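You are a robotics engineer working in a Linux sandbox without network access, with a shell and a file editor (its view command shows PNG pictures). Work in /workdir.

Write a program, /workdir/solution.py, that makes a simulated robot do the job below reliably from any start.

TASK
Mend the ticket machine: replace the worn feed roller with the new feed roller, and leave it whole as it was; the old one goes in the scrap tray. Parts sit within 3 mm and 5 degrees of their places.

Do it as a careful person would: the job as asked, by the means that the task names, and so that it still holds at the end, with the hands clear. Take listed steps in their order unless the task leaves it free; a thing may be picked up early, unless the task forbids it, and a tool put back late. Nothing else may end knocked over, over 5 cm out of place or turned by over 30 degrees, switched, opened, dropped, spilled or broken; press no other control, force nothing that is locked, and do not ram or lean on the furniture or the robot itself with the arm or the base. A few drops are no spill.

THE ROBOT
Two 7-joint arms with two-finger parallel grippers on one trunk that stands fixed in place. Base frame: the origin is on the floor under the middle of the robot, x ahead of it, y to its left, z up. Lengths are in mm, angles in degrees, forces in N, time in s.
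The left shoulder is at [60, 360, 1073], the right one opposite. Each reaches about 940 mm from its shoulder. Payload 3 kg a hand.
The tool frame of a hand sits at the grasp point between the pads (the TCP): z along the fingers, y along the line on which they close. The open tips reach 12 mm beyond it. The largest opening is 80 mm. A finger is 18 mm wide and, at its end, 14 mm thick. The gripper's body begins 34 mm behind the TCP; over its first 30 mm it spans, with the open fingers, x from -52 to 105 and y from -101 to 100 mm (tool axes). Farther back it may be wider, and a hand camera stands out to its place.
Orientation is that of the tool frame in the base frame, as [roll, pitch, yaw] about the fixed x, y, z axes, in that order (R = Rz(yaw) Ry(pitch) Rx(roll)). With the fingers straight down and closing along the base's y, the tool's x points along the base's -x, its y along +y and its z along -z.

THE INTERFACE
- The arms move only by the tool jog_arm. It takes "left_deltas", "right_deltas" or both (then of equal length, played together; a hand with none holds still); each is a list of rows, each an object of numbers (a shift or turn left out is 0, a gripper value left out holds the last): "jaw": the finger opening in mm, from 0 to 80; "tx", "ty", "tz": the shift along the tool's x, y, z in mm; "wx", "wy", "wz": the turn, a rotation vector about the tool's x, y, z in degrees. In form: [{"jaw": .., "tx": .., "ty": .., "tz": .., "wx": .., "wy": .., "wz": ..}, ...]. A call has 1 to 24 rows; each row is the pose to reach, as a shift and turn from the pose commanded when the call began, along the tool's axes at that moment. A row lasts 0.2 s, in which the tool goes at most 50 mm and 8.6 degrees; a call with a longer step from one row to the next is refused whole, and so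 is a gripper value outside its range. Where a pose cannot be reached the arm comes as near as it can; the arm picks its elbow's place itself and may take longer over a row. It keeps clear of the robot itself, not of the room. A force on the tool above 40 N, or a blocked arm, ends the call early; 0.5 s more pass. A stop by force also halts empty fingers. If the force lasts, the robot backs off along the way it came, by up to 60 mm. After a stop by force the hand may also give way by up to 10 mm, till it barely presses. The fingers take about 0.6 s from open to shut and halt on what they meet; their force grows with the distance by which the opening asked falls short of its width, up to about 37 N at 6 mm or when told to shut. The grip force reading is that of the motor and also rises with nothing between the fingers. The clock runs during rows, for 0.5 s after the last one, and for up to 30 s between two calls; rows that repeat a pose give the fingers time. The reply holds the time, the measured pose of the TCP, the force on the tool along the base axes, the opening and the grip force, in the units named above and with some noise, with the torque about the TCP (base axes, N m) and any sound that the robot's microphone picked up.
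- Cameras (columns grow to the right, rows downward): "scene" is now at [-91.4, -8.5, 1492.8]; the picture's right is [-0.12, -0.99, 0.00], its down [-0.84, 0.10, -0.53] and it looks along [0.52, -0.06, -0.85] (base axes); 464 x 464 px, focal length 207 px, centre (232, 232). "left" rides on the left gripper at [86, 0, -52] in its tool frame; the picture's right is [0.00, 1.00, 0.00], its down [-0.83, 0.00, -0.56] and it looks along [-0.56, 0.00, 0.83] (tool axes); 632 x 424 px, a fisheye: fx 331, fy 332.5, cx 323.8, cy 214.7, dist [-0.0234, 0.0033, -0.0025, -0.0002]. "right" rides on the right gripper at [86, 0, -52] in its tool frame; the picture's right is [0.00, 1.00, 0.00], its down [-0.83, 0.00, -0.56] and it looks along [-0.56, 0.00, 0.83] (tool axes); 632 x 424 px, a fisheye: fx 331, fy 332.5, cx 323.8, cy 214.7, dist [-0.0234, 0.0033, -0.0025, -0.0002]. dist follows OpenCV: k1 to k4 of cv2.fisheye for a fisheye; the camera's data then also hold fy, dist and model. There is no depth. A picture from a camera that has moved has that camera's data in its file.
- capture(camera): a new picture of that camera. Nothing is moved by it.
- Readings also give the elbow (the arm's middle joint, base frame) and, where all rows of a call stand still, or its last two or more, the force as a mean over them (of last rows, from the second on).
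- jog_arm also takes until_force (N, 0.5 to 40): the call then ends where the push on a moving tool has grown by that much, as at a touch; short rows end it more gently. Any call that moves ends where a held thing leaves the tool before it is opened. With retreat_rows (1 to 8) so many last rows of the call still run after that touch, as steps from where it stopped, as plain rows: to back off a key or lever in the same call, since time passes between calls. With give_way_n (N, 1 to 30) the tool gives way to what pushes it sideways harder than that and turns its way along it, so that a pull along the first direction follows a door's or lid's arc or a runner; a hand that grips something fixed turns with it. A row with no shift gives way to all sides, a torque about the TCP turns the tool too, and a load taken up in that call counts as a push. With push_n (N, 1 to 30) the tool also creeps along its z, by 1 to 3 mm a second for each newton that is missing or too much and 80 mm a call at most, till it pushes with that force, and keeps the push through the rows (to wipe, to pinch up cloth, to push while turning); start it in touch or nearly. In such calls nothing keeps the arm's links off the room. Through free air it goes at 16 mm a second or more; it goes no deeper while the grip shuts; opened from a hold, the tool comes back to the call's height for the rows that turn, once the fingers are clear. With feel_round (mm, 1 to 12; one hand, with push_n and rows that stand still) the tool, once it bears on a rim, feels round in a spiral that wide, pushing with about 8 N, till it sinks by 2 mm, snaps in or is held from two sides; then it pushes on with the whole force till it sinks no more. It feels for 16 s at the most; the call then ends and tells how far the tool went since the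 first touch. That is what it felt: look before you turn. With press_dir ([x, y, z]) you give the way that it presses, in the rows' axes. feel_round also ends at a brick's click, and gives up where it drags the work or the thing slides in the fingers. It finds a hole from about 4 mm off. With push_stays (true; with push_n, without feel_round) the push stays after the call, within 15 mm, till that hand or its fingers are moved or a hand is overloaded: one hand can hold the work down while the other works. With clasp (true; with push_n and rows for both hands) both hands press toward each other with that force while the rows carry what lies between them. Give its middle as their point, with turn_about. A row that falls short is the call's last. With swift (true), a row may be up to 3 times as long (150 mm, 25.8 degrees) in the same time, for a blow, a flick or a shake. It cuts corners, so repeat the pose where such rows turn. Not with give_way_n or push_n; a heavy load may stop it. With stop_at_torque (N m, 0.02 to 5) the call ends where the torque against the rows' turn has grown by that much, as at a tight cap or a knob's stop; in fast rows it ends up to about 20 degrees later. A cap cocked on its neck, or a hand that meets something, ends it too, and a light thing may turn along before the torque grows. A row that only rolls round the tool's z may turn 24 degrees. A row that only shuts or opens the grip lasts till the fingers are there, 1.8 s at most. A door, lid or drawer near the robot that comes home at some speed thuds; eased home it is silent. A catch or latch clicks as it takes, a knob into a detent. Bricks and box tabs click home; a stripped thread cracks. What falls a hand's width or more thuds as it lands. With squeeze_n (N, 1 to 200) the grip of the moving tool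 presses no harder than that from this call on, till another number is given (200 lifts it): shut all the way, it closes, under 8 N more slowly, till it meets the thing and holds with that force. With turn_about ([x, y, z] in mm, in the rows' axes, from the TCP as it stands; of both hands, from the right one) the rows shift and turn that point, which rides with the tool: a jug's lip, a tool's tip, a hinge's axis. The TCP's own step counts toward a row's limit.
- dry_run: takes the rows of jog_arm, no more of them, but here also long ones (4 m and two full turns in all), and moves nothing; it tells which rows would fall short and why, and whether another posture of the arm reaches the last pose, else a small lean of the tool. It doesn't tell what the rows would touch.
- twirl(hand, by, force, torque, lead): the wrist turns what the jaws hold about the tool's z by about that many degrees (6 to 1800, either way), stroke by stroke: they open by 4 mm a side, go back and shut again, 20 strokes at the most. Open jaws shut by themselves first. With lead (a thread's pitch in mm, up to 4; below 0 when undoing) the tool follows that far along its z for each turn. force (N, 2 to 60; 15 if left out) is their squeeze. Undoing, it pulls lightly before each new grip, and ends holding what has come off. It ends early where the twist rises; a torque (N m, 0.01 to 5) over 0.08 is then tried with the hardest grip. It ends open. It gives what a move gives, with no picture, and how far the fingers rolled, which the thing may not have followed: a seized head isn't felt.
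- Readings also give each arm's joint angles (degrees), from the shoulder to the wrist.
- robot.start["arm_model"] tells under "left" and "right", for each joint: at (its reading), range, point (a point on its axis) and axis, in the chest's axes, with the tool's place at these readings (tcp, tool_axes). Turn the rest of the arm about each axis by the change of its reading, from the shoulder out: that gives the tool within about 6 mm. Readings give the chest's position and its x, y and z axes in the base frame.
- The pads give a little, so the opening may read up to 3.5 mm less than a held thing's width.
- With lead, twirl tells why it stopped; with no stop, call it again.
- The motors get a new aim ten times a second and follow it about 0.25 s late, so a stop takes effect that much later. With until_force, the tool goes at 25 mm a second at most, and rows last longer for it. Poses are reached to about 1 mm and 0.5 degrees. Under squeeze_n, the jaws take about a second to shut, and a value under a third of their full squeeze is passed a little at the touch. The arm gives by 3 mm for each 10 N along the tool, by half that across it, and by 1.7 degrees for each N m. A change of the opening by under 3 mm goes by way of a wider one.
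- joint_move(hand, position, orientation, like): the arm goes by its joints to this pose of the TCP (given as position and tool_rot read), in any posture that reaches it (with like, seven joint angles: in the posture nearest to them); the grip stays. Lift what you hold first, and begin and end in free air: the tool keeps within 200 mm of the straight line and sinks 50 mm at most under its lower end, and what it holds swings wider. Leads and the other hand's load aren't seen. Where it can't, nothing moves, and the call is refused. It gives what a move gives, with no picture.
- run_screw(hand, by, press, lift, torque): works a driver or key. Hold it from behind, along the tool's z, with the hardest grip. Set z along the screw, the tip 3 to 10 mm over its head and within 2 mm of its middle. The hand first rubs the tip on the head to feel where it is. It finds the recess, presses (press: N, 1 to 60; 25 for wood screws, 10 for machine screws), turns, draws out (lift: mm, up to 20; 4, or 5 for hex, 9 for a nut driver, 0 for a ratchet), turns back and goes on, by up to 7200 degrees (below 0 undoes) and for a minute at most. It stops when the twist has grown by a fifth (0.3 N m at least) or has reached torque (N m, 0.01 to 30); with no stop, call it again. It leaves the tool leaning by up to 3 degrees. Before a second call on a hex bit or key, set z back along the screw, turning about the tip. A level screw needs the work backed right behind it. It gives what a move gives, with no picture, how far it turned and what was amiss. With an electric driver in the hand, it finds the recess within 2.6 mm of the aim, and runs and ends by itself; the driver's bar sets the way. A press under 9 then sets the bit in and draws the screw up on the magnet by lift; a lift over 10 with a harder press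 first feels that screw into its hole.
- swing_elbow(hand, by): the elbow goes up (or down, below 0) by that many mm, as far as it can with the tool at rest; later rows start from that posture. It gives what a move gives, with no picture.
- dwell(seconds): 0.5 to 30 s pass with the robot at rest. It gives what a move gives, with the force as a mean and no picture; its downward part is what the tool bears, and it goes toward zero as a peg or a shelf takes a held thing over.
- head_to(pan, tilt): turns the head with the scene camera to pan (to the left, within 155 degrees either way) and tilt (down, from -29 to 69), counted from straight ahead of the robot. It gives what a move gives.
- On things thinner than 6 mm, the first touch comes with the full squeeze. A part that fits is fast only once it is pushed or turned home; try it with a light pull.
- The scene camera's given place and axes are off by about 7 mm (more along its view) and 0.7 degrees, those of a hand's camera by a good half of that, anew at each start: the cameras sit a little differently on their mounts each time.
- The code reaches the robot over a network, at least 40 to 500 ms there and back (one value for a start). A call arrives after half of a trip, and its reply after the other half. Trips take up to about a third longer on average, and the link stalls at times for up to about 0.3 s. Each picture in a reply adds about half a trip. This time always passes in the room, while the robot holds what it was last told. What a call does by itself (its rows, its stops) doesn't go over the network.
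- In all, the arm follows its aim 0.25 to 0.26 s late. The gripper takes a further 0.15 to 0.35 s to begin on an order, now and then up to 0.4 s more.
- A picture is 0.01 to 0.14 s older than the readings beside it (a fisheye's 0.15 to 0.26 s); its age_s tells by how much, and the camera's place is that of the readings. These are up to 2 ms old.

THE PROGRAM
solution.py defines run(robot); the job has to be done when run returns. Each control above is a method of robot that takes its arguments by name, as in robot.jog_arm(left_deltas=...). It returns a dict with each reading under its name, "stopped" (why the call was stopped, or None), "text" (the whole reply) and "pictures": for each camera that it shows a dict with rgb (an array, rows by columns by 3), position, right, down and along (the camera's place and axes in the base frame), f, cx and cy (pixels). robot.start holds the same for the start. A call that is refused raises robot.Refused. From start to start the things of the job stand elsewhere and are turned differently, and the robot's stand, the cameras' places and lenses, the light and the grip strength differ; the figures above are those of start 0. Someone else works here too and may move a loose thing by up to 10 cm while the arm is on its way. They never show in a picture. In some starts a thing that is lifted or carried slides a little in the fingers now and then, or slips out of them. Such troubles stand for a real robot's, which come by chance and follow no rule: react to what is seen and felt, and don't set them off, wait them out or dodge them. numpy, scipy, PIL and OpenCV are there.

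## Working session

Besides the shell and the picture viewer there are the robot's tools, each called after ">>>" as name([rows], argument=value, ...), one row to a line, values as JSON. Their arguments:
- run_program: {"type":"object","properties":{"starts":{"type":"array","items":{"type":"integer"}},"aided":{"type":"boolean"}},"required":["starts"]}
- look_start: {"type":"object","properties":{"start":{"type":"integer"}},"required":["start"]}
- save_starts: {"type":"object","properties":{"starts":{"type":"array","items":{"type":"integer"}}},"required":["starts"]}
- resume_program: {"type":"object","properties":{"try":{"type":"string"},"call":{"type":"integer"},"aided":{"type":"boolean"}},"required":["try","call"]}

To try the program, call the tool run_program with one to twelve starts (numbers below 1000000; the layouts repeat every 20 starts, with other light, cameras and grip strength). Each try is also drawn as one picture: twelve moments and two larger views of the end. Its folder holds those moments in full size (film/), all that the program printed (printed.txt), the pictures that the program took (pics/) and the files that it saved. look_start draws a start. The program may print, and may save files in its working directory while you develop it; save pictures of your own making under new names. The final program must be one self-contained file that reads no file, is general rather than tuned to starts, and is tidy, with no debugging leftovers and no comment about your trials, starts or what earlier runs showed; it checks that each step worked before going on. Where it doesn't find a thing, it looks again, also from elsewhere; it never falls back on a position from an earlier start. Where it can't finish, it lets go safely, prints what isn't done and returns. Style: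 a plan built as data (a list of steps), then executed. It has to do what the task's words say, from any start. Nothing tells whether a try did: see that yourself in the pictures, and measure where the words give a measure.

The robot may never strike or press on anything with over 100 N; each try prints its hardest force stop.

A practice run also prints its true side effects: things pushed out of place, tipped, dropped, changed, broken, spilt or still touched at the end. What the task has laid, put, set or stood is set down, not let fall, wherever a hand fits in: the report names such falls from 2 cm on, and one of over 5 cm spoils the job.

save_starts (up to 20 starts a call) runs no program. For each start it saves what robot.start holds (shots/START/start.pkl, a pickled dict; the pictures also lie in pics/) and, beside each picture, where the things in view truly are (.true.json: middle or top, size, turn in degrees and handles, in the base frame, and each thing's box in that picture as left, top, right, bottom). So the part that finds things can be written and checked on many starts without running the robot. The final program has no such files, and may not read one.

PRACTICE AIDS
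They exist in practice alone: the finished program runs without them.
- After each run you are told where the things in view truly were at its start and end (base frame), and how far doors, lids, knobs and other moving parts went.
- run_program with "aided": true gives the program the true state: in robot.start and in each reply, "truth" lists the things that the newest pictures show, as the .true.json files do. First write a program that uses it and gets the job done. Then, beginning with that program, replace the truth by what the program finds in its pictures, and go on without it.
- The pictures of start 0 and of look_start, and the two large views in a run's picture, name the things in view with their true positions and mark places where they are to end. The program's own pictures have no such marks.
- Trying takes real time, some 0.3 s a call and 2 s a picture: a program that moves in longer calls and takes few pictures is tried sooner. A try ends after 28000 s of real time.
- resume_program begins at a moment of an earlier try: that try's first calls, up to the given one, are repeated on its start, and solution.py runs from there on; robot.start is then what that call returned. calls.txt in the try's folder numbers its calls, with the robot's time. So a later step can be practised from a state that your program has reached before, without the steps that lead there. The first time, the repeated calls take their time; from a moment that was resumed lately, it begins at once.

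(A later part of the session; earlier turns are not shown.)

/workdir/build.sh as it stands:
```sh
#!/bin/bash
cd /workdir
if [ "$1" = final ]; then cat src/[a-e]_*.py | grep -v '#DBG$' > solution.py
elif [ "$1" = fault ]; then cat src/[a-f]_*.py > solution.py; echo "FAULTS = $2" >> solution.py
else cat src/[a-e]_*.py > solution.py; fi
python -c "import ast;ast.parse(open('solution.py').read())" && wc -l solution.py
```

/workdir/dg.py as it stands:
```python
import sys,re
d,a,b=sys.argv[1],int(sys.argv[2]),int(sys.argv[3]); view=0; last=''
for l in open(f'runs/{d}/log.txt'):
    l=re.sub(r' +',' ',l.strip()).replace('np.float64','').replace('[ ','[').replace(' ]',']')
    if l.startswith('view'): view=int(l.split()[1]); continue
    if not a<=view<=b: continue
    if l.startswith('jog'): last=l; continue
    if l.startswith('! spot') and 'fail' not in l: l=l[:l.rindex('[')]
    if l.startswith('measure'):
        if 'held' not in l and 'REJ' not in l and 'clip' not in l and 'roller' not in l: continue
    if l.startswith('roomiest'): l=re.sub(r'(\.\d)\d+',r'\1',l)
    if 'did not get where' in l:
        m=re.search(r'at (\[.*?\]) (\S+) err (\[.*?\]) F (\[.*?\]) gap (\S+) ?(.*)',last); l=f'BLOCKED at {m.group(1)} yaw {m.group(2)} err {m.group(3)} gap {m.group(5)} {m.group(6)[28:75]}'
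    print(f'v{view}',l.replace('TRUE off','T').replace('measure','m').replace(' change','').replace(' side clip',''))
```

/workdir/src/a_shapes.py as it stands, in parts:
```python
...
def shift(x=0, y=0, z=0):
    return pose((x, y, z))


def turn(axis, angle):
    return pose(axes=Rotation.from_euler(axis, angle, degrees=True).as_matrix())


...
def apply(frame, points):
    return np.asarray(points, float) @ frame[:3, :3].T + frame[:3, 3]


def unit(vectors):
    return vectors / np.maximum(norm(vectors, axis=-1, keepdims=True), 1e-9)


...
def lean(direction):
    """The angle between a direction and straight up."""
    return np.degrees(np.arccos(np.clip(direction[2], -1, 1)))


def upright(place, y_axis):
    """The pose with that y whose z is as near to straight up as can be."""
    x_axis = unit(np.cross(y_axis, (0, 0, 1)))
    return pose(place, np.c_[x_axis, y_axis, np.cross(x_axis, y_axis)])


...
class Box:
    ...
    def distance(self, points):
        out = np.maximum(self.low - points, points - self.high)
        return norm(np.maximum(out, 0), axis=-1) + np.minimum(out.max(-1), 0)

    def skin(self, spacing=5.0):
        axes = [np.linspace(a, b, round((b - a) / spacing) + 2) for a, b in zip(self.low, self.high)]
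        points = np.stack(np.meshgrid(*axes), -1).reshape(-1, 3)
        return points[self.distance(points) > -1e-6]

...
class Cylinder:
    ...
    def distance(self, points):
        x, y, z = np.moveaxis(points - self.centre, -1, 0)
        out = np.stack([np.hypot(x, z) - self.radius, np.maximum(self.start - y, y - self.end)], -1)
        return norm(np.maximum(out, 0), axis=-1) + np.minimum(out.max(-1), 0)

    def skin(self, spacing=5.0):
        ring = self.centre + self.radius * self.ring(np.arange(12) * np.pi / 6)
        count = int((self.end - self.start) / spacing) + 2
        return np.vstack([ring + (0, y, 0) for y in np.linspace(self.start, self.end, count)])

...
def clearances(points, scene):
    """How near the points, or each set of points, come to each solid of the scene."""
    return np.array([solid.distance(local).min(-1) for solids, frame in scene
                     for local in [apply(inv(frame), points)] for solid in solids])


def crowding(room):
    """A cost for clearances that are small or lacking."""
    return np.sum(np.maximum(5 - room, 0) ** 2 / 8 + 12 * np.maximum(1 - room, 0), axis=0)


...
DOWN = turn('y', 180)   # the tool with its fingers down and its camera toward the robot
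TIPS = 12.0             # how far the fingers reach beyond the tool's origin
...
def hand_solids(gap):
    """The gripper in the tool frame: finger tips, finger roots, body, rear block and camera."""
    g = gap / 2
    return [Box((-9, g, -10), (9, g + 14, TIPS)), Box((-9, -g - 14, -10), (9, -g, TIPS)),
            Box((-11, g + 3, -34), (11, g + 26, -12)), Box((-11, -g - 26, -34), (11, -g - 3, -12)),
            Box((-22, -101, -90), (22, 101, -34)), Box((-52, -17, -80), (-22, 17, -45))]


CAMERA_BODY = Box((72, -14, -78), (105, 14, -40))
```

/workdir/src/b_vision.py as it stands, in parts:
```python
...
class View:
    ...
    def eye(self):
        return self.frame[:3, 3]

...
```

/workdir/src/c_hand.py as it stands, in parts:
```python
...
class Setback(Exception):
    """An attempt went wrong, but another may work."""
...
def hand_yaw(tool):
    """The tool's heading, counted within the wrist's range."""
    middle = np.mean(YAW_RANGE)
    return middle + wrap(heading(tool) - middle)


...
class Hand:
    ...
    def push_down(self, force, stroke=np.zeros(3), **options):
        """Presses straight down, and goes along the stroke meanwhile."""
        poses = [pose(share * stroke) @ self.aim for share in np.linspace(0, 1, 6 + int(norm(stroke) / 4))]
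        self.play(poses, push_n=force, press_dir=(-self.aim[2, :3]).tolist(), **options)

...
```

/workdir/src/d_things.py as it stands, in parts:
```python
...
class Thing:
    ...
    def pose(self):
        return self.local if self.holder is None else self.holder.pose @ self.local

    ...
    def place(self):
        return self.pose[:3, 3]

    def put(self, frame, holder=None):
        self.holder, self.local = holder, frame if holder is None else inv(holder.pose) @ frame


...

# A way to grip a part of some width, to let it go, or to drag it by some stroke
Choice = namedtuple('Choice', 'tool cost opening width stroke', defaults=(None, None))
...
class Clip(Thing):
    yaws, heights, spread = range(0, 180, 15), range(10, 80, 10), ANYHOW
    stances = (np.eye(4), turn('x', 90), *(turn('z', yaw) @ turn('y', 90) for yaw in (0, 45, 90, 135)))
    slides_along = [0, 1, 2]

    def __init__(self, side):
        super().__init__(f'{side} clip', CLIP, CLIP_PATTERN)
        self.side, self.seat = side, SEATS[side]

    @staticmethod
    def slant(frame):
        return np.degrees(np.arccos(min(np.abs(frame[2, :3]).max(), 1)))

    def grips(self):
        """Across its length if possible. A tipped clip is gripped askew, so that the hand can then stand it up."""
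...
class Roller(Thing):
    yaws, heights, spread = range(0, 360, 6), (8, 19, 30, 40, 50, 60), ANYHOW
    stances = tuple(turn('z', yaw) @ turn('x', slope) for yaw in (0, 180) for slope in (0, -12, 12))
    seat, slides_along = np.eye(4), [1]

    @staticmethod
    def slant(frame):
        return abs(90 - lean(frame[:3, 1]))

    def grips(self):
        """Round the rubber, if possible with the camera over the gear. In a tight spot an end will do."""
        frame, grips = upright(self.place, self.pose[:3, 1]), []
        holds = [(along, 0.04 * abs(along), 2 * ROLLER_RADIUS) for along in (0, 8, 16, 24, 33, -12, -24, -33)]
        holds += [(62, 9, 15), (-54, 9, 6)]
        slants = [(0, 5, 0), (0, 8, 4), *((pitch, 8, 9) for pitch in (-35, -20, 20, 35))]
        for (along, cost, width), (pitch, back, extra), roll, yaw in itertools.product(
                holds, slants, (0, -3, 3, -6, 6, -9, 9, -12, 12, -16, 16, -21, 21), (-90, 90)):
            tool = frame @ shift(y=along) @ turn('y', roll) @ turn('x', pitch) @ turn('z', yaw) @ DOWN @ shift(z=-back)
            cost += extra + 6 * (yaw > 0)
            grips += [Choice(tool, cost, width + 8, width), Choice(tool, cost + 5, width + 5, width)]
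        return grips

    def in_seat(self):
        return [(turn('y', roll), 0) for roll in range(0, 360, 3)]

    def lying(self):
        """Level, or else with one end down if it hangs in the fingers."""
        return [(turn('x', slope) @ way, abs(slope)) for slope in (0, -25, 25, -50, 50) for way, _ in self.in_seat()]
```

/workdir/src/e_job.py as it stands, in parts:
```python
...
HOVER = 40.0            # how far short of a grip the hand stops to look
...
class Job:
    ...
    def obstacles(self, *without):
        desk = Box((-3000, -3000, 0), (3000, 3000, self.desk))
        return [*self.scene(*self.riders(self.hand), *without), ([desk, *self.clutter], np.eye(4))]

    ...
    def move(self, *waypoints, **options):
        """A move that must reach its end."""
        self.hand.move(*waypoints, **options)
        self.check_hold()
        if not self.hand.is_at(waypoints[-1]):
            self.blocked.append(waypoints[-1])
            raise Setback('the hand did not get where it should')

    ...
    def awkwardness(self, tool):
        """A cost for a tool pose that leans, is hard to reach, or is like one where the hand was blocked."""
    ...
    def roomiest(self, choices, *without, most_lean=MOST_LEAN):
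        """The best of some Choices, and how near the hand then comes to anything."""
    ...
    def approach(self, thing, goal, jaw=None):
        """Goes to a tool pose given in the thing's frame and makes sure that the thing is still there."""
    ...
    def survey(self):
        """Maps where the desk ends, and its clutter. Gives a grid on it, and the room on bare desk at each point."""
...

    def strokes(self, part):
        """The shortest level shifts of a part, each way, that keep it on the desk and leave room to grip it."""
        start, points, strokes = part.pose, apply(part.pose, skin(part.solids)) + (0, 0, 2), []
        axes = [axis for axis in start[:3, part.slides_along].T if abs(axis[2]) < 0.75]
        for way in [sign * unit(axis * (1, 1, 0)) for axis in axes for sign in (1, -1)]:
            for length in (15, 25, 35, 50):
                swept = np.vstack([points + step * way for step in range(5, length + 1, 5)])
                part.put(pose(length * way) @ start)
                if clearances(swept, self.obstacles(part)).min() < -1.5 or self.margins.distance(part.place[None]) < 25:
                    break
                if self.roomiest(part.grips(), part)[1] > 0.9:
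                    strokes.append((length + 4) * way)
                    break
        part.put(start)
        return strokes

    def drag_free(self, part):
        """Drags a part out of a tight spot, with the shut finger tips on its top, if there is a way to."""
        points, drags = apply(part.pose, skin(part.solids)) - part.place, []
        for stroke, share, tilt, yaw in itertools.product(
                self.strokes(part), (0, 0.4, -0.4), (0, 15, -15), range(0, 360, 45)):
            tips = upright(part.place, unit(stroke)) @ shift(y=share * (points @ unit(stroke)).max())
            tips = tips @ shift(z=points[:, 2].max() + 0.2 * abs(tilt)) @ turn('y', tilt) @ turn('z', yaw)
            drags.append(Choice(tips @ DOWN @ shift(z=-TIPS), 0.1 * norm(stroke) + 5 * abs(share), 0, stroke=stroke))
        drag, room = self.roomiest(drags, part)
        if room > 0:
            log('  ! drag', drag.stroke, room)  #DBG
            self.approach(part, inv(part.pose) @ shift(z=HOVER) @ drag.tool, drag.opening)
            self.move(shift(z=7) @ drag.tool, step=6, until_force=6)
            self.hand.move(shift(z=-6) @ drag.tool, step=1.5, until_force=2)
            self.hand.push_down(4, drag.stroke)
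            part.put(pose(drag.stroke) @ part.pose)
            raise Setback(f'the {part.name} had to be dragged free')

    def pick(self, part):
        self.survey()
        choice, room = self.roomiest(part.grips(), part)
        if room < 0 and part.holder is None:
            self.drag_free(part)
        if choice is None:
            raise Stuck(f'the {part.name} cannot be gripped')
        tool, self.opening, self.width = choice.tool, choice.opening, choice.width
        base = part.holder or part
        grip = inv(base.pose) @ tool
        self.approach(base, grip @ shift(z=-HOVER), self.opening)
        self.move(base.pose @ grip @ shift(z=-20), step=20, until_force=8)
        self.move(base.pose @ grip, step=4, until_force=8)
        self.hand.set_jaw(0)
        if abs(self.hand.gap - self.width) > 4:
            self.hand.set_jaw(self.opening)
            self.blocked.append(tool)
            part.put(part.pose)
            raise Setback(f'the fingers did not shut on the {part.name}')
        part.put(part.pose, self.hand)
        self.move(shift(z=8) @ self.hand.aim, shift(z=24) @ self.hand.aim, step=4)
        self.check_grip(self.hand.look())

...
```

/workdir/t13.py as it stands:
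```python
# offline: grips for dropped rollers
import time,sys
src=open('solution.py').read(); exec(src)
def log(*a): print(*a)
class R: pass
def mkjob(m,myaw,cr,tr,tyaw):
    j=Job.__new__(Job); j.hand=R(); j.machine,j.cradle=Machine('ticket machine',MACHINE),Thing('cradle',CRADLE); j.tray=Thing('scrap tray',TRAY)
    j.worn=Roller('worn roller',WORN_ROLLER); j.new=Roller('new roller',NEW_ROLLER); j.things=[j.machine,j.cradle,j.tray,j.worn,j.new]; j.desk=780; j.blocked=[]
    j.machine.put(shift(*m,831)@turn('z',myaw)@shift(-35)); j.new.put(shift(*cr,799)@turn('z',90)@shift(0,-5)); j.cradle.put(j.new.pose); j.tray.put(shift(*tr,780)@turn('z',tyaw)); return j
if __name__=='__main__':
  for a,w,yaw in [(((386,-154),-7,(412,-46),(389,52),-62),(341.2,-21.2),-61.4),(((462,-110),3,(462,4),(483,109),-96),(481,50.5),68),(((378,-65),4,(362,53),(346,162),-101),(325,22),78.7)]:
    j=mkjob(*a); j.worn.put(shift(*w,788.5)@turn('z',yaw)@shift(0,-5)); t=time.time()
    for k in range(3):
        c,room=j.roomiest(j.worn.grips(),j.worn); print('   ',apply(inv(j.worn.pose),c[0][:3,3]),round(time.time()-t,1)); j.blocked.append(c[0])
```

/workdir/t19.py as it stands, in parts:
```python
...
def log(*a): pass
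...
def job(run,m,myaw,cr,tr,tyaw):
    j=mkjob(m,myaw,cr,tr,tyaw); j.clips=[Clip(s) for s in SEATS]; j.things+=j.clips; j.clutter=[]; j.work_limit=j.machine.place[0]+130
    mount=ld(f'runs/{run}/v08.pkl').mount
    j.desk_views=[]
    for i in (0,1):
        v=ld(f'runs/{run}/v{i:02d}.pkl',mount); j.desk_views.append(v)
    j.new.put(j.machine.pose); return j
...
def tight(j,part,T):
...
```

```bash
cd /workdir && sed -n 124,205p runs/023_start43/log.txt | grep -v "^   view" | grep -v spot | cut -c1-260
```

```text
  roomiest 309.0 -14.3 (35, -176, (29, 20, 15, None))
  roomiest 284.3 -14.2 (20, 4, (23, 20, 15, None))
  roomiest 171.2 -9.3 (0, 4, (13, 23, 15, None))
  roomiest 33.4 0.2 (20, 4, (18, 23, 15, None))
  roomiest 11.3 1.1 (0, 4, (9, 23, 15, None))
  roomiest 421.0 -13.0 (21, 3, (18, 20, 15, None))
  roomiest 385.4 -18.1 (0, 4, (13, 14, 6, None))
  roomiest 310.2 -18.2 (0, 4, (13, 14, 6, None))
  roomiest 154.8 -6.1 (20, -176, (24, 14, 6, None))
  roomiest 13.2 0.6 (15, -86, (np.float64(5.3999999999999995), 0, None, array([-53.89,  -3.39,  -0.  ])))
  ! drag [-53.89  -3.39  -0.  ] 0.6047624688300459
   jog 6 0 {} t 230.4 at [386.9  17.3 850.9] -86.3 err [ 0.12  2.16  1.04 -0.03  0.   -0.1 ] F [-0.1, 0.1, -0.6] gap 0.1  
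  measure 0.93 change [ 0.15 -0.25 -0.    0.01 -0.    0.52] new roller [380.2  14.  788.7] yaw 94.1 lean 90 TRUE off [ 0.2  0.  -0.3] yaw -86.0 tilt 90 
   jog 7 None {'until_force': 6} t 233.4 at [383.2  17.2 819.5] -86.3 err [-0.16 -1.54 -0.54 -0.03  0.   -0.1 ] F [0.1, 0.2, -0.3] gap 0.1  
   jog 10 None {'until_force': 2} t 236.1 at [385.8  17.2 809.1] -86.4 err [-0.99  1.05 -3.01 -0.    0.   -0.  ] F [0.6, -0.5, 0.6] gap 0.1 stopped in row 10 (left hand): the force on the tool changed by as much as was asked; the commanded pose now lies on the
   jog 19 None {'push_n': 4, 'press_dir': [0.2588190451025207, -1.3877787807814457e-16, 0.9659258262890682]} t 240.7 at [331.4  14.6 808.5] -86.3 err [ 0.95 -0.46  0.37 -0.13  0.   -0.1 ] F [0.9, 1.3, 2.6] gap 0.1  
  ! setback the new roller had to be dragged free
   jog 5 None {} t 242.5 at [330.5  24.  845.8] -86.4 err [-0.54 -0.22  1.53  0.13 -0.    0.1 ] F [0.1, 0.0, -0.2] gap 0.1  
   jog 10 None {} t 245.3 at [ 331.2   25.3 1010.2] -86.3 err [ 0.81  0.67 -0.06  0.04  0.   -0.05] F [-0.4, -0.7, -0.2] gap 0.1  
   jog 18 80 {} t 250.6 at [ 372.7  -67.3 1027.4] -0.1 err [ 0.27 -1.07 -1.22 -0.1   0.1   0.  ] F [-0.8, 0.7, -0.3] gap 79.8  
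   jog 8 80 {} t 253.6 at [ 372.7   84.5 1025. ] -0.1 err [-1.07  0.73  0.77 -0.1   0.    0.  ] F [-0.1, -0.1, 0.0] gap 79.8  
  measure 0.94 change [ 0.09 -0.1   0.    0.    0.    0.01] ticket machine [377.9 -65.4 824.3] yaw 3.9 lean 0 TRUE off [ 0.9 -0.4  0.3] yaw -86.0 tilt 0 
  measure 0.96 change [ 0.08 -0.07  0.    0.    0.    0.03] scrap tray [347.1 162.  791.3] yaw 78.8 lean 0 TRUE off [ 1.1 -0.   0.3] yaw -101.0 tilt 0 
   jog 7 80 {} t 266.9 at [406.9  10.3 940.2] -0.1 err [ 1.89  0.15 -0.18 -0.1   0.    0.  ] F [-0.7, 0.6, 0.2] gap 79.8  
   jog 10 80 {} t 270.3 at [283.    8.9 917.5] 0.2 err [ 0.13 -1.25  2.32 -0.05 -0.1  -0.19] F [0.3, -0.2, -0.1] gap 79.8  
   jog 17 80 {} t 275.3 at [364.7  57.6 937.7] -90.1 err [ 0.41 -0.22  0.28  0.1   0.    0.1 ] F [-0.4, 0.6, 0.3] gap 79.8  
  roomiest 257.7 -13.2 (20, 4, (18, 23, 15, None))
  roomiest 52.7 -1.3 (20, 4, (18, 23, 15, None))
  roomiest 10.9 1.5 (0, 4, (9, 23, 15, None))
  roomiest 312.0 -14.9 (35, -176, (29, 20, 15, None))
  roomiest 322.2 -14.9 (35, -176, (29, 20, 15, None))
  roomiest 449.1 -13.3 (21, 4, (18, 20, 15, None))
  roomiest 316.8 -18.5 (0, 4, (13, 14, 6, None))
  roomiest 13.7 0.4 (15, -86, (np.float64(2.9), 0, None, array([-28.93,  -1.95,  -0.  ])))
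  ! drag [-28.93  -1.95  -0.  ] 0.38236162371197224
   jog 6 0 {} t 308.5 at [366.9  16.3 852. ] -86.0 err [ 0.51  0.65 -0.33 -0.14  0.   -0.14] F [0.5, -0.5, -0.5] gap 0.0  
  measure 0.88 change [ 0.53 -0.64 -0.    0.   -0.    0.12] new roller [362.1  12.8 788.8] yaw 94.0 lean 90 TRUE off [1.1 0.8 0.8] yaw -86.0 tilt 90 
   jog 7 None {'until_force': 6} t 311.2 at [367.6  15.6 829.9] -86.0 err [ -3.03   1.3  -10.66  -0.14   0.    -0.14] F [0.1, -0.6, 0.7] gap 0.0 stopped in row 6 (left hand): the force on the tool passed its limit at 40 N (the readings are from after the stop)
  ! setback the hand did not get where it should
   jog 5 None {} t 313.0 at [366.4  25.7 868.5] -86.0 err [-0.18 -0.42  0.09  0.    0.    0.  ] F [-0.9, 0.3, 0.0] gap 0.0  
   jog 9 None {} t 315.6 at [ 367.2   26.5 1010.7] -86.0 err [ 0.53  0.64 -0.5   0.    0.    0.  ] F [0.3, 0.0, 0.0] gap 0.0  
   jog 18 80 {} t 321.6 at [ 408.3  -64.8 1025.5] -0.1 err [-0.61 -0.73  0.48 -0.1   0.1   0.  ] F [0.8, -0.6, -0.5] gap 80.0  
   jog 8 80 {} t 324.7 at [ 407.1   85.5 1023.6] 0.1 err [-0.68 -0.43  2.72  0.2   0.    0.  ] F [0.6, 0.1, -0.3] gap 80.0  
  measure 0.92 change [-0.07  0.17  0.    0.    0.    0.05] ticket machine [377.8 -65.2 824.3] yaw 4.0 lean 0 TRUE off [ 0.8 -0.2  0.3] yaw -86.0 tilt 0 
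  measure 0.95 change [ 0.02  0.01  0.    0.    0.   -0.06] scrap tray [347.1 162.  791.3] yaw 78.8 lean 0 TRUE off [ 1.1 -0.   0.3] yaw -101.0 tilt 0 
   jog 7 80 {} t 342.9 at [408.6  11.3 940.5] 0.0 err [ 0.95  1.04 -1.95  0.14  0.    0.08] F [0.3, -0.4, -0.1] gap 80.0  
   jog 10 80 {} t 346.4 at [282.   9. 920.] -0.0 err [ 0.27 -1.26 -0.96  0.1   0.1  -0.  ] F [-0.1, -0.3, -0.6] gap 80.0  
   jog 17 80 {} t 351.5 at [366.2  57.5 935.6] -90.1 err [ 0.14  1.35  1.72 -0.1   0.1   0.1 ] F [0.1, -0.1, 0.1] gap 80.0  
  roomiest 264.2 -11.5 (35, -176, (24, 23, 15, None))
  roomiest 58.9 -1.7 (20, 4, (18, 23, 15, None))
  roomiest 11.4 1.3 (0, 4, (9, 23, 15, None))
  roomiest 314.8 -15.0 (35, -176, (29, 20, 15, None))
  roomiest 332.6 -15.0 (35, -176, (29, 20, 15, None))
  roomiest 454.8 -13.3 (21, 4, (18, 20, 15, None))
  roomiest 323.5 -18.9 (0, 4, (13, 14, 6, None))
  roomiest 21.4 0.2 (15, -86, (np.float64(4.9), 0, None, array([-28.94,  -1.92,   0.  ])))
  ! drag [-28.94  -1.92   0.  ] 0.20726793207084881
   jog 6 0 {} t 384.5 at [339.9  14.8 852.5] -86.2 err [ 0.64 -0.81 -1.09 -0.17  0.1   0.1 ] F [-0.8, -0.2, 0.5] gap 0.0  
  measure 0.95 change [ 0.22  0.03 -0.    0.    0.    0.  ] new roller [361.8  12.5 788.6] yaw 93.8 lean 90 TRUE off [0.8 0.5 0.6] yaw -86.0 tilt 90 
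   jog 7 None {'until_force': 6} t 387.2 at [341.2  13.6 830. ] -86.2 err [ -3.32   0.41 -10.9   -0.17  -0.     0.1 ] F [-0.1, -0.7, -0.3] gap 0.0 stopped in row 6 (left hand): the force on the tool passed its limit at 40 N (the readings are from after the sto
  ! setback the hand did not get where it should
   jog 5 None {} t 389.0 at [339.8  23.5 868.8] -86.2 err [-0.41 -0.62 -0.06 -0.1   0.    0.  ] F [0.3, -0.5, -0.7] gap 0.0  
   jog 9 None {} t 391.6 at [ 340.7   23.3 1010.4] -86.2 err [-0.45  0.58  0.07 -0.05  0.    0.  ] F [-0.3, -0.4, -0.4] gap 0.0  
   jog 18 80 {} t 397.0 at [ 410.   -64.1 1025.1] -0.2 err [-2.53  0.34 -0.33 -0.26  0.1   0.08] F [0.5, 0.2, -1.1] gap 80.0  
```

View /workdir/runs/023_start43/film.png

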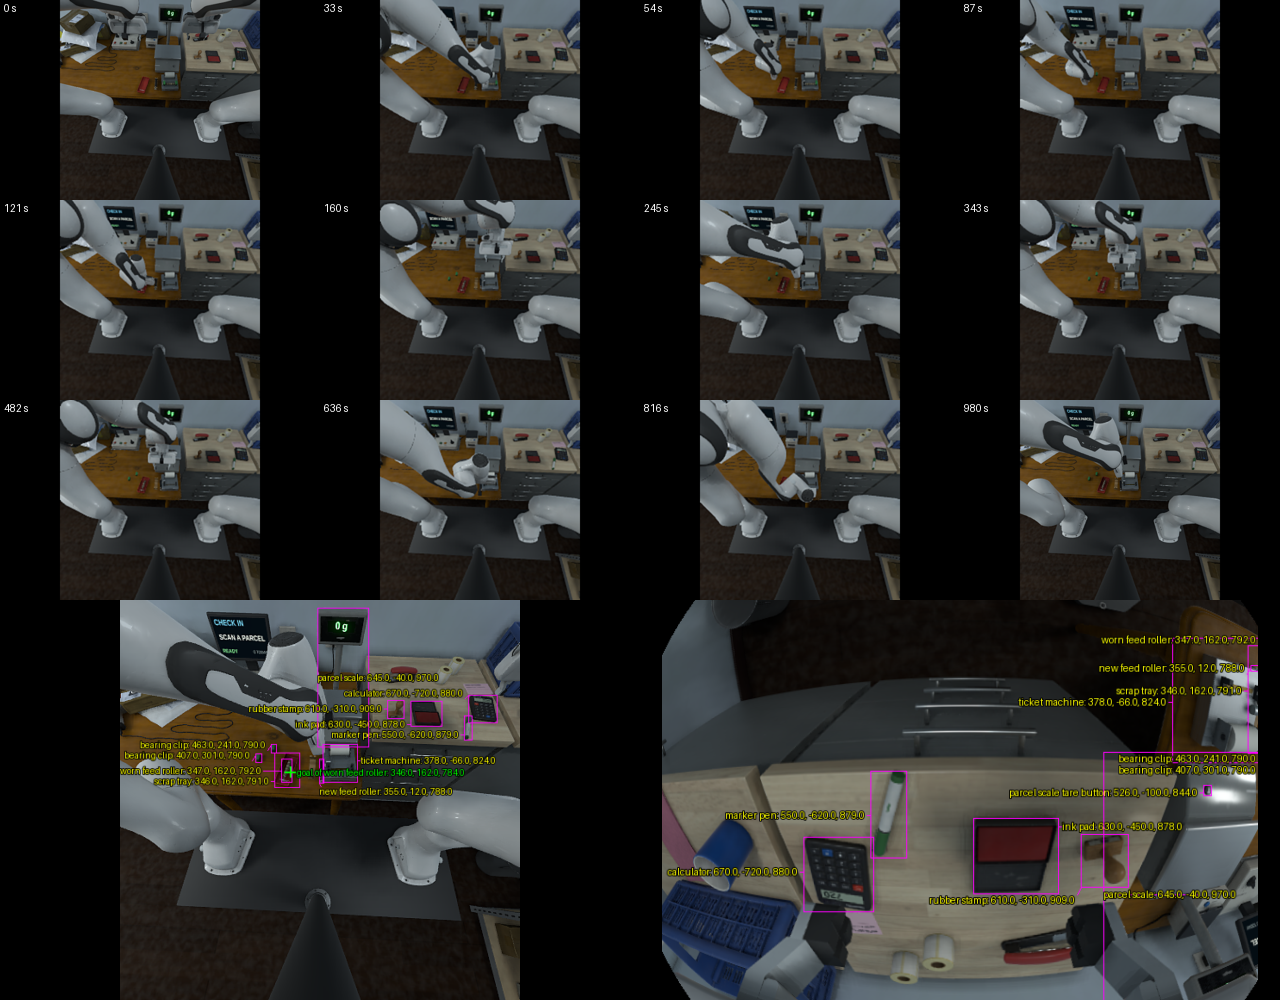

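```bash
cd /workdir && python dg.py 023_start40 0 200 | grep -E "BLOCK|setback|drag|inject|roomiest|spot" | cut -c1-200 | head -70; cat t19.py
```

```text
v4 ! spot 0.94 0.97 scrap tray [389.5 50.9 791.6] yaw -61.5 lean 0 T [0.5 -0.1 0.6] yaw -62.0 tilt 0 
v4 ! spot 0.97 0.82 new roller [412.1 -46.3 798.8] yaw 90.0 lean 90 T [0.1 -0.3 -0.2] yaw -90.0 tilt 90 
v4 roomiest 7.2 3.0 (0, -97, ((6.6), (48.8), (32.8), None))
v6 roomiest 0.5 3.6 (0, -90, ((0.2), (48.8), None, None))
v6 ! injected drop gear [357.35 -82.42 895.53]
v6 ! setback injected drop
v8 ! spot 0.92 1.0 gear [301.8 3.4 790.9] yaw 154.7 lean 176 T [-0.2 0.4 0.9] yaw -116.0 tilt 180 
v11 ! spot 0.97 0.98 gear [302.4 3. 790.5] yaw 154.6 lean 180 T [0.4 0. 0.5] yaw -116.0 tilt 180 
v11 roomiest 73.0 -1.2 (25, -115, ((37.4), (37.8), (32.8), None))
v12 BLOCKED at [307.5 13.7 816.1] yaw -115.1 err [-0.09 -0.09 -17.2 0.09 0.2 0.15] gap 37.8 : the force on the toold by as much as w
v14 ! spot 0.88 0.99 gear [302.3 3.4 790.5] yaw 155.5 lean 177 T [0.3 0.4 0.5] yaw -116.0 tilt 180 
v17 ! spot 0.98 0.98 gear [302.1 3.2 790.8] yaw 154.6 lean 179 T [0.1 0.2 0.8] yaw -116.0 tilt 180 
v17 roomiest 77.2 -1.2 (20, -25, ((42.2), (24.8), (16.8), None))
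v18 BLOCKED at [295. 7.4 812.9] yaw -25.4 err [-0.33 0.86 -15.41 -0.2 -0.11 0.03] gap 25.3 : the force on the toold by as much as w
v20 ! spot 0.88 1.0 gear [302.5 3.2 790.6] yaw 154.9 lean 177 T [0.5 0.2 0.6] yaw -116.0 tilt 180 
v23 ! spot 0.99 0.99 gear [302.1 3.1 790.7] yaw 154.6 lean 179 T [0.1 0.1 0.7] yaw -116.0 tilt 180 
v23 roomiest 85.0 -1.3 (25, -115, ((33.5), (40.8), (32.8), None))
v24 BLOCKED at [307.8 12.6 815.1] yaw -115.5 err [-0.21 0.54 -15.82 -0.12 0.1 0.22] gap 41.0 : the force on the toold by as much as w
v26 ! spot 0.88 0.99 gear [302.4 3.1 791.3] yaw 155.6 lean 177 T [0.4 0.1 1.3] yaw -116.0 tilt 180 
v29 ! spot 0.99 0.99 gear [302.2 3.1 790.7] yaw 154.6 lean 179 T [0.2 0.1 0.7] yaw -116.0 tilt 180 
v29 roomiest 87.9 -1.2 (25, -25, ((42.2), (24.8), (16.8), None))
v30 BLOCKED at [293. 6.7 812.2] yaw -25.9 err [-1.32 -0.75 -12.08 -0.03 0.1 0.03] gap 24.5 : the force on the toold by as much as w
v32 ! spot 0.88 0.99 gear [302.4 3.2 791.2] yaw 155.0 lean 178 T [0.4 0.2 1.2] yaw -116.0 tilt 180 
v35 ! spot 0.98 0.99 gear [302.3 3.2 790.6] yaw 154.5 lean 179 T [0.3 0.2 0.6] yaw -116.0 tilt 180 
v35 roomiest 89.9 -1.3 (15, -206, ((51.1), (32.8), (16.8), None))
v36 BLOCKED at [309.1 -1.1 815.8] yaw -205.7 err [1.29 -0.23 -15.46 0.14 0.3 -0.03] gap 32.2 : the force on the toold by as much as w
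v38 ! spot 0.89 0.99 gear [302.5 3.3 791.2] yaw 154.8 lean 178 T [0.5 0.3 1.2] yaw -116.0 tilt 180 
v41 ! spot 0.98 0.99 gear [302.3 3. 790.8] yaw 154.5 lean 179 T [0.3 0. 0.8] yaw -116.0 tilt 180 
v41 roomiest 93.5 -1.3 (45, -205, ((40.3), (21.8), (16.8), None))
v43 roomiest 67.0 5.2 (32, -135, ((64.8), (21.8), None, None))
v46 ! spot 0.89 0.78 gear [353.3 147.3 797.6] yaw 51.2 lean 90 T [0.3 -0.7 1.6] yaw -44.0 tilt 90 
v49 ! spot 1.0 0.87 gear [352.9 147.7 797.1] yaw -134.2 lean 90 T [-0.1 -0.3 1.1] yaw -44.0 tilt 90 
v49 roomiest 6.7 11.6 (0, -97, ((6.6), (48.8), (32.8), None))
v51 roomiest 1.0 3.0 (0, -90, ((0.4), (48.8), None, None))
v53 roomiest 0.9 2.6 (3, -97, (0.0, 24.8, 16.8, None))
v55 roomiest 2.7 1.1 (0, -151, (0, 24.8, None, None))
v57 roomiest 2.8 2.8 (16, 0, (0.9, 24.8, 16.8, None))
v59 roomiest 1.0 3.0 (2, -97, (0, 24.8, None, None))
v59 ! injected drop new roller [366. -131.51 887.72]
v59 ! setback injected drop
v61 ! spot 0.79 0.79 new roller [360.6 -129. 841.2] yaw 11.9 lean 73 T [0.6 -0. 0.2] yaw 25.0 tilt 108 
v64 ! spot 0.82 0.66 new roller [360.5 -129.2 841.8] yaw 11.8 lean 72 T [0.5 -0.2 0.8] yaw 25.0 tilt 108 
v64 roomiest 0.8 5.0 (20, -81, (0.0, 24.8, 16.8, None))
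v66 roomiest 0.8 2.7 (3, -97, (0, 24.8, None, None))
v67 roomiest 0.8 2.8 (3, -97, (0, 24.8, None, None))
v68 roomiest 7.4 2.8 (0, -90, ((6.7), (48.8), (32.8), None))
v70 roomiest 0.1 11.3 (0, -97, (0, (48.8), None, None))
v71 roomiest 0.1 11.3 (2, -97, (0, (48.8), None, None))
v73 roomiest 27.0 3.6 (50, -134, ((24.5), (32.8), (16.8), None))
v75 roomiest 6.4 4.2 (28, -135, ((4.9), (32.8), None, None))
v78 ! spot 0.88 0.99 gear [349.7 147.7 791.4] yaw -133.4 lean 4 T [-0.3 0.7 1.4] yaw -45.0 tilt 0 
v81 ! spot 1.0 1.0 gear [349.7 147.3 790.7] yaw -135.5 lean 3 T [-0.3 0.3 0.7] yaw -45.0 tilt 0 
v81 roomiest 8.8 2.0 (2, -226, ((6.9), (48.8), (32.8), None))
v83 roomiest 0.2 4.8 (2, -98, (0, (48.8), None, None))
v84 roomiest 0.2 5.1 (2, -98, (0, (48.8), None, None))
from t13 import *
from dev import ld, grid as montage
def log(*a): pass
globals()["log"]=log
import t13; t13.log=log
def job(run,m,myaw,cr,tr,tyaw):
    j=mkjob(m,myaw,cr,tr,tyaw); j.clips=[Clip(s) for s in SEATS]; j.things+=j.clips; j.clutter=[]; j.work_limit=j.machine.place[0]+130
    mount=ld(f'runs/{run}/v08.pkl').mount
    j.desk_views=[]
    for i in (0,1):
        v=ld(f'runs/{run}/v{i:02d}.pkl',mount); j.desk_views.append(v)
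    j.new.put(j.machine.pose); return j
ims=[]
J=[job('021_start44',(464,-152),-2,(462,-46),(467,45),-71),job('021_start43',(377,-65),4,(362,54),(346,162),-101),job('021_start45',(542,-120),-9,(562,4),(586,95),86),job('021_start41',(545,-51),-5,(562,54),(606,166),-90)]
for j in J:
    t=time.time(); g,room=j.survey(); p=j.free_place(); print(p,round(time.time()-t,2))
    im=np.dstack([np.clip(room*3,0,255),np.clip(j.clutter[0].room*1.5,0,255),(j.clutter[0].room<0)*200]).astype(np.uint8)
    ims.append(cv2.resize(im[::-1,::-1],None,fx=2,fy=2))
montage(ims,4)


class Done(Exception): pass
def tight(j,part,T):
    part.put(T); j.survey(); t=time.time(); ch,room=j.roomiest(part.grips(),part); last=[]
    def rm(*a,**k): last[:]=Job.roomiest(j,*a,**k); return tuple(last)
    def ap(*a): raise Done
    j.roomiest=rm; j.approach=ap
    try: j.drag_free(part)
    except Done: pass
    p,r=last
    print(f'room {room:.1f} {time.time()-t:.0f}s',p and (p.stroke.round(),round(r,1),round(hand_yaw(p.tool)),round(lean(-p.tool[:3,2]))))
j=J[0]; c=j.clips[0]
tight(j,c,shift(483.5,-52,793.1)@turn('z',4)@turn('x',90)); tight(j,c,shift(440,-45,793.1)@turn('z',20)@turn('x',90)); tight(j,c,shift(450,-71,790)@turn('z',0))
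c.local=None
j=J[2]; c=j.clips[0]; tight(j,c,shift(548,-114,828.2)@turn('z',83)@turn('x',90)); c.local=None
j.new.put(j.cradle.pose); tight(j,j.worn,shift(563,28,788.4)@turn('z',86)@shift(0,-5))
j=job('017_start2',(462,-110),3,(462,4),(483,109),-96); tight(j,j.new,shift(450,-20,788.4)@turn('z',91.5)@shift(0,-5))
tight(j,j.new,shift(470,-20,788.4)@turn('z',-88.5)@shift(0,-5))
```

```bash
cd /workdir && grep -B14 -A3 "did not go home" runs/023_start42/log.txt | grep -v "^   view" | cut -c1-330; echo; grep -B8 -A1 "has moved" runs/023_start44/log.txt | cut -c1-200
```

```text
   jog 7 None {} t 194.5 at [469.  -23.1 848.9] -86.7 err [-0.4  -0.28 -0.24  0.1   0.02 -0.04] F [0.2, 0.4, -0.1] gap 15.7  
  measure 0.75 change [-0.24  0.55  0.95  0.01  0.26 -0.26] held new roller [468.9 -21.8 840.8] yaw 5.1 lean 122 TRUE off [ 0.9 -1.8 -1.2] yaw 75.0 tilt 58
  roomiest 0.3 4.0 (2, -87, (0, 24.8, None, None))
   jog 9 None {} t 198.3 at [ 425.3 -112.   865.7] -86.8 err [ 0.49 -0.74 -0.03 -0.19 -0.01 -0.05] F [-1.0, 0.4, -1.2] gap 15.7  
  measure 0.86 change [ 0.09  0.   -0.06  0.    0.07 -0.01] held new roller [ 425.6 -106.4  859.6] yaw 3.3 lean 90 TRUE off [ 0.6 -0.4 -1.4] yaw 2.0 tilt 90
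  measure 0.73 change [ 0.7  -0.34  0.    0.    0.   -0.03] ticket machine [ 462.4 -110.3  822.6] yaw 3.2 lean 0 TRUE off [ 0.4 -0.3 -1.4] yaw -87.0 tilt 0 
  roomiest 0.3 3.9 (2, -87, (0, 24.8, None, None))
   jog 4 None {'until_force': 6} t 201.1 at [ 426.8 -113.   854.4] -86.8 err [-0.16 -0.01  0.24 -0.19  0.06 -0.09] F [0.8, 0.7, -0.4] gap 15.7  
   jog 12 None {'until_force': 3} t 202.8 at [ 427.5 -112.9  846.5] -86.8 err [ -0.17   1.29 -13.81  -0.19   0.06  -0.09] F [0.2, 0.5, 0.0] gap 15.7 stopped in row 5 (left hand): the force on the tool changed by as much as was asked; the commanded pose now lies on the row's line, as far along as the tool got 
  after touch [ 0.72 -0.1  10.86]
   jog 6 None {'push_n': 8, 'press_dir': [0.0034906514152237347, -0.045362711762406416, 0.9989644837201463], 'feel_round': 3} t 218.4 at [ 423.3 -111.7  835. ] -86.7 err [ 1.47 -4.64 11.3  -0.2  -0.69 -0.13] F [0.5, 0.0, 0.4] gap 15.6 stopped in row 6 (left hand): it sank and bears again, or is held from two sides; the commanded
  after feel [-3.38  1.27 -0.64]
  ! setback the new roller did not go home
   jog 5 None {} t 220.0 at [ 423.5 -111.5  854.4] -86.6 err [ 0.2   0.18  0.61 -0.    0.1  -0.09] F [0.1, 0.3, -0.4] gap 15.6  
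  roomiest 0.3 3.9 (2, -87, (0, 24.8, None, None))
   jog 4 None {} t 221.6 at [ 426.4 -111.5  866.6] -86.6 err [ 1.35 -0.28 -0.98  0.01 -0.23 -0.3 ] F [-0.5, 0.5, 0.2] gap 15.6  

   jog 7 80 {} t 497.2 at [540.4 150.4 930.4] 0.2 err [ 0.32  0.68 -0.2   0.11  0.1  -0.17] F [0.2, 0.2, 0.8] gap 80.0  
   view 61
   jog 10 80 {} t 500.3 at [424.  149.9 912.7] -0.0 err [ 0.17  0.18 -0.01  0.1  -0.1   0.  ] F [0.4, 0.4, -0.5] gap 80.0  
   view 62
   jog 17 80 {} t 505.0 at [498.5 195.4 929.4] -90.3 err [ 1.01  0.35  0.04 -0.11 -0.    0.3 ] F [0.2, 0.4, -0.2] gap 80.0  
   view 63
  ! hollow -0.033219673 None
  ! spot 1.0 0.98 gear side clip [501.7 153.7 790.4] yaw -2.6 lean 1 TRUE off [-0.3 -0.3  0.4] yaw -93.0 tilt 0 [1.   1.   0.77 0.78 0.77 0.7  0.69 0.65 0.48 0.57 0.78 0.69 1.   1.  ]
  ! setback the gear side clip has moved
   jog 5 None {} t 509.1 at [498.3 194.3 969.9] -90.3 err [ 0.82  0.01 -0.49 -0.06 -0.    0.15] F [-0.2, 0.2, 0.5] gap 80.0  
```

```bash
cd /workdir && cp -r src src_023 && python - <<'EOF'
import re
p='src/e_job.py'; s=open(p).read()
a=s.index("    def strokes(self, part):"); b=s.index("    def pick(self, part):")
new='''    def strokes(self, part):
        """The shortest level shifts of a part, each way, that keep it on the desk and leave room to grip it."""
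        start, points, strokes = part.pose, apply(part.pose, skin(part.solids)) + (0, 0, 2), []
        axes = [axis for axis in start[:3, part.slides_along].T if abs(axis[2]) < 0.75]
        least_margin = min(self.margins.distance(part.place[None])[0] - 5, 25)
        for way in [sign * unit(axis * (1, 1, 0)) for axis in axes for sign in (1, -1)]:
            for length in (15, 25, 35, 50, 65):
                swept = np.vstack([points + step * way for step in range(5, length + 1, 5)])
                part.put(pose(length * way) @ start)
                if (clearances(swept, self.obstacles(part)).min() < -1.5
                        or self.margins.distance(part.place[None])[0] < least_margin):
                    break
                if self.roomiest(part.grips(), part)[1] > 0.9:
                    strokes.append((length + 4) * way)
                    break
        part.put(start)
        return strokes

    def shoves(self, part):
        """Ways to shift a part with the shut finger tips: pushing it from behind, or dragging it by its top."""
        points = apply(part.pose, skin(part.solids)) - part.place
        bottom, top = points[:, 2].min(), points[:, 2].max()
        for stroke, yaw in itertools.product(self.strokes(part), range(0, 360, 90)):
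            way = unit(stroke)
            tail = (points @ way).min()
            touches = [(tail - (13 if yaw % 180 else 18), bottom + 3, 0, stroke + 4 * way),
                       *((share * tail, top, part.drag_cost + 5 * abs(share), stroke) for share in (0, 0.4, -0.4))]
            for (along, height, cost, sweep), aside, tilt in itertools.product(
                    touches, (0, 5, -5), (0, 15, -15, 30, -30)):
                tips = upright(part.place, way) @ shift(aside, along, height + 0.2 * abs(tilt)) @ turn('y', tilt)
                cost += 0.1 * norm(stroke) + 0.5 * abs(aside)
                yield Choice(tips @ turn('z', yaw) @ DOWN @ shift(z=-TIPS), cost, 0, stroke=sweep)

    def shove_free(self, part):
        """Shifts a part out of a tight spot, if there is a way to."""
        shove, room = self.roomiest(self.shoves(part), part)
        if room > 1:
            log('  ! drag', shove.stroke, shove.tool[:3, 3], room)  #DBG
            self.approach(part, inv(part.pose) @ shift(z=HOVER) @ shove.tool, shove.opening)
            self.move(shift(z=18) @ shove.tool, step=10, until_force=6)
            self.hand.move(shift(z=-8) @ shove.tool, step=2, until_force=2)
            self.hand.push_down(4, shove.stroke)
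            self.hand.move(shift(z=HOVER) @ self.hand.aim, step=10)
            part.put(pose(shove.stroke) @ part.pose)
            raise Setback(f'the {part.name} had to be shoved free')

'''
s=s[:a]+new+s[b:]
s=s.replace("self.drag_free(part)","self.shove_free(part)")
open(p,'w').write(s)
p='src/d_things.py'; s=open(p).read()
s=s.replace("    slides_along = [0, 1, 2]\n","    slides_along, drag_cost = [0, 1, 2], 4\n").replace("    seat, slides_along = np.eye(4), [1]\n","    seat, slides_along, drag_cost = np.eye(4), [1], 20      # its rubber clings to the desk\n")
s=s.replace("or to drag it by some stroke","or to shove it by some stroke")
open(p,'w').write(s)
s=open('t19.py').read()
s=s.replace("j.drag_free","j.shove_free").replace("p.stroke.round(),","p.stroke.round(),p.tool[:3,3].round(),")
s+='''
print('--')
j=job('023_start43',(377,-65),4,(362,54),(346,162),-101); tight(j,j.new,shift(380,14,788.4)@turn('z',94)@shift(0,-5)); tight(j,j.new,shift(361.5,12.2,788.4)@turn('z',94)@shift(0,-5))
j=job('023_start40',(394,-146),-7,(412,-46),(389.5,51),-61.5); tight(j,j.clips[0],shift(302.3,3.2,790)@turn('z',154.6)@turn('x',180))
'''
open('t19.py','w').write(s)
EOF
./build.sh; grep -m3 "ticket machine \[" runs/023_start40/log.txt | cut -c1-200; time python t19.py
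```

```text
1319 solution.py
  measure 0.88 change [ 2.66  2.88  0.61  0.    0.   -2.28] ticket machine [ 386.6 -153.8  824.6] yaw -7.3 lean 0 TRUE off [0.6 0.2 0.6] yaw -97.0 tilt 0
  measure 0.93 change [-0.13  0.02  0.    0.    0.   -0.05] ticket machine [ 386.5 -153.8  824.6] yaw -7.3 lean 0 TRUE off [0.5 0.2 0.6] yaw -97.0 tilt 0 
  measure 0.83 change [-0.45  0.04  0.    0.    0.    0.27] ticket machine [ 386.1 -153.5  824.6] yaw -7.1 lean 0 TRUE off [0.1 0.5 0.6] yaw -97.0 tilt 0 
[405.02 133.22 780.  ] 0.38
[462.09 240.56 780.  ] 0.4
[543.43 201.48 780.  ] 0.42
[506.13 264.05 780.  ] 0.43
room -2.3 10s (array([-19.,  -1.,  -0.]), array([484., -52., 814.]), np.float64(6.3), -86, 0)
room -2.6 7s (array([27., 10.,  0.]), array([441., -48., 816.]), np.float64(4.5), -70, 15)
room 0.0 8s (array([19.,  0.,  0.]), array([450., -65., 816.]), np.float64(2.7), -90, 30)
room -1.7 10s (array([ -2., -19.,  -0.]), array([ 548., -114.,  849.]), np.float64(6.9), -7, 0)
room -1.5 15s (array([-19.,   1.,   0.]), array([568.,  28., 809.]), np.float64(5.5), -94, 0)
room -2.1 45s (array([-29.,  -1.,   0.]), array([455., -20., 809.]), np.float64(1.8), -88, 0)
room -3.2 49s (array([-39.,  -1.,  -0.]), array([465., -17., 811.]), np.float64(1.5), -88, 15)
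--
room -14.9 48s (array([-54.,  -4.,   0.]), array([384.,  22., 811.]), np.float64(5.4), -86, 15)
room -12.0 46s (array([-29.,  -2.,   0.]), array([366.,  21., 811.]), np.float64(4.9), -86, 15)
room -1.2 3s None
real	4m5.320s
user	3m52.770s
sys	0m12.152s
```

```bash
cd /workdir && cat > t20.py <<'EOF'
src=open('t19.py').read(); exec(src[:src.index('ims=[]')])
def show(j,part,T):
    part.put(T); j.survey(); t=time.time(); sh=list(j.shoves(part)); print(len(sh),'shoves',round(time.time()-t),'s margin',j.margins.distance(part.place[None]))
    for name,sel in (('push',[c for c in sh if c.tool[2,3]<803]),('drag',[c for c in sh if c.tool[2,3]>=803])):
        t=time.time(); c,room=j.roomiest(sel,part)
        if c: 
            body=skin([*hand_solids(0),CAMERA_BODY]); body=apply(c.tool,body); body=np.vstack([body+k*c.stroke for k in (0,.5,1)])
            r=clearances(body,j.obstacles(part))
            print(name,c.stroke.round(),c.tool[:3,3].round(),round(room,1),round(hand_yaw(c.tool)),round(lean(-c.tool[:3,2])),'cost',round(c.cost,1),round(j.awkwardness(c.tool),1),round(crowding(r),1),'worst',np.argsort(r)[:3],np.sort(r)[:3],len(r),round(time.time()-t),'s')
j=job('023_start43',(377,-65),4,(362,54),(346,162),-101); show(j,j.new,shift(380,14,788.4)@turn('z',94)@shift(0,-5)); show(j,j.new,shift(361.5,12.2,788.4)@turn('z',94)@shift(0,-5))
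j=job('023_start40',(386,-154),-7,(412,-46),(389.5,51),-61.5); show(j,j.clips[0],shift(302.3,3.2,790)@turn('z',154.6)@turn('x',180))
g,room=j.survey(); im=np.dstack([np.clip(room*3,0,255),np.clip(j.margins.room*3,0,255),(j.margins.room<0)*200]).astype(np.uint8); print(g[0,0],g[-1,-1]); cv2.imwrite('a.png',cv2.resize(im[::-1,::-1],None,fx=4,fy=4))
EOF
python t20.py
```

```text
240 shoves 46 s margin [113.1]
push [-58.  -4.   0.] [452.  30. 799.] -9.3 4 30 cost 7.9 1.5 373.8 worst [24 14 23] [-9.3  -2.55 -1.66] 25 0 s
drag [-54.  -4.   0.] [384.  22. 811.] 5.4 -86 15 cost 27.9 0.6 0.0 worst [1 0 2] [5.4  8.72 9.23] 25 1 s
240 shoves 46 s margin [131.6]
push [-33.  -2.   0.] [434.  28. 799.] -2.1 4 30 cost 5.4 1.5 220.2 worst [14 23 18] [-2.13 -1.66 -1.62] 25 0 s
drag [-29.  -2.   0.] [366.  21. 811.] 4.9 -86 15 cost 25.4 0.6 0.0 worst [1 0 6] [ 4.9   8.24 13.68] 25 1 s
0 shoves 0 s margin [23.04]
[  31.26 -269.73  780.  ] [671.26 370.27 780.  ]
```

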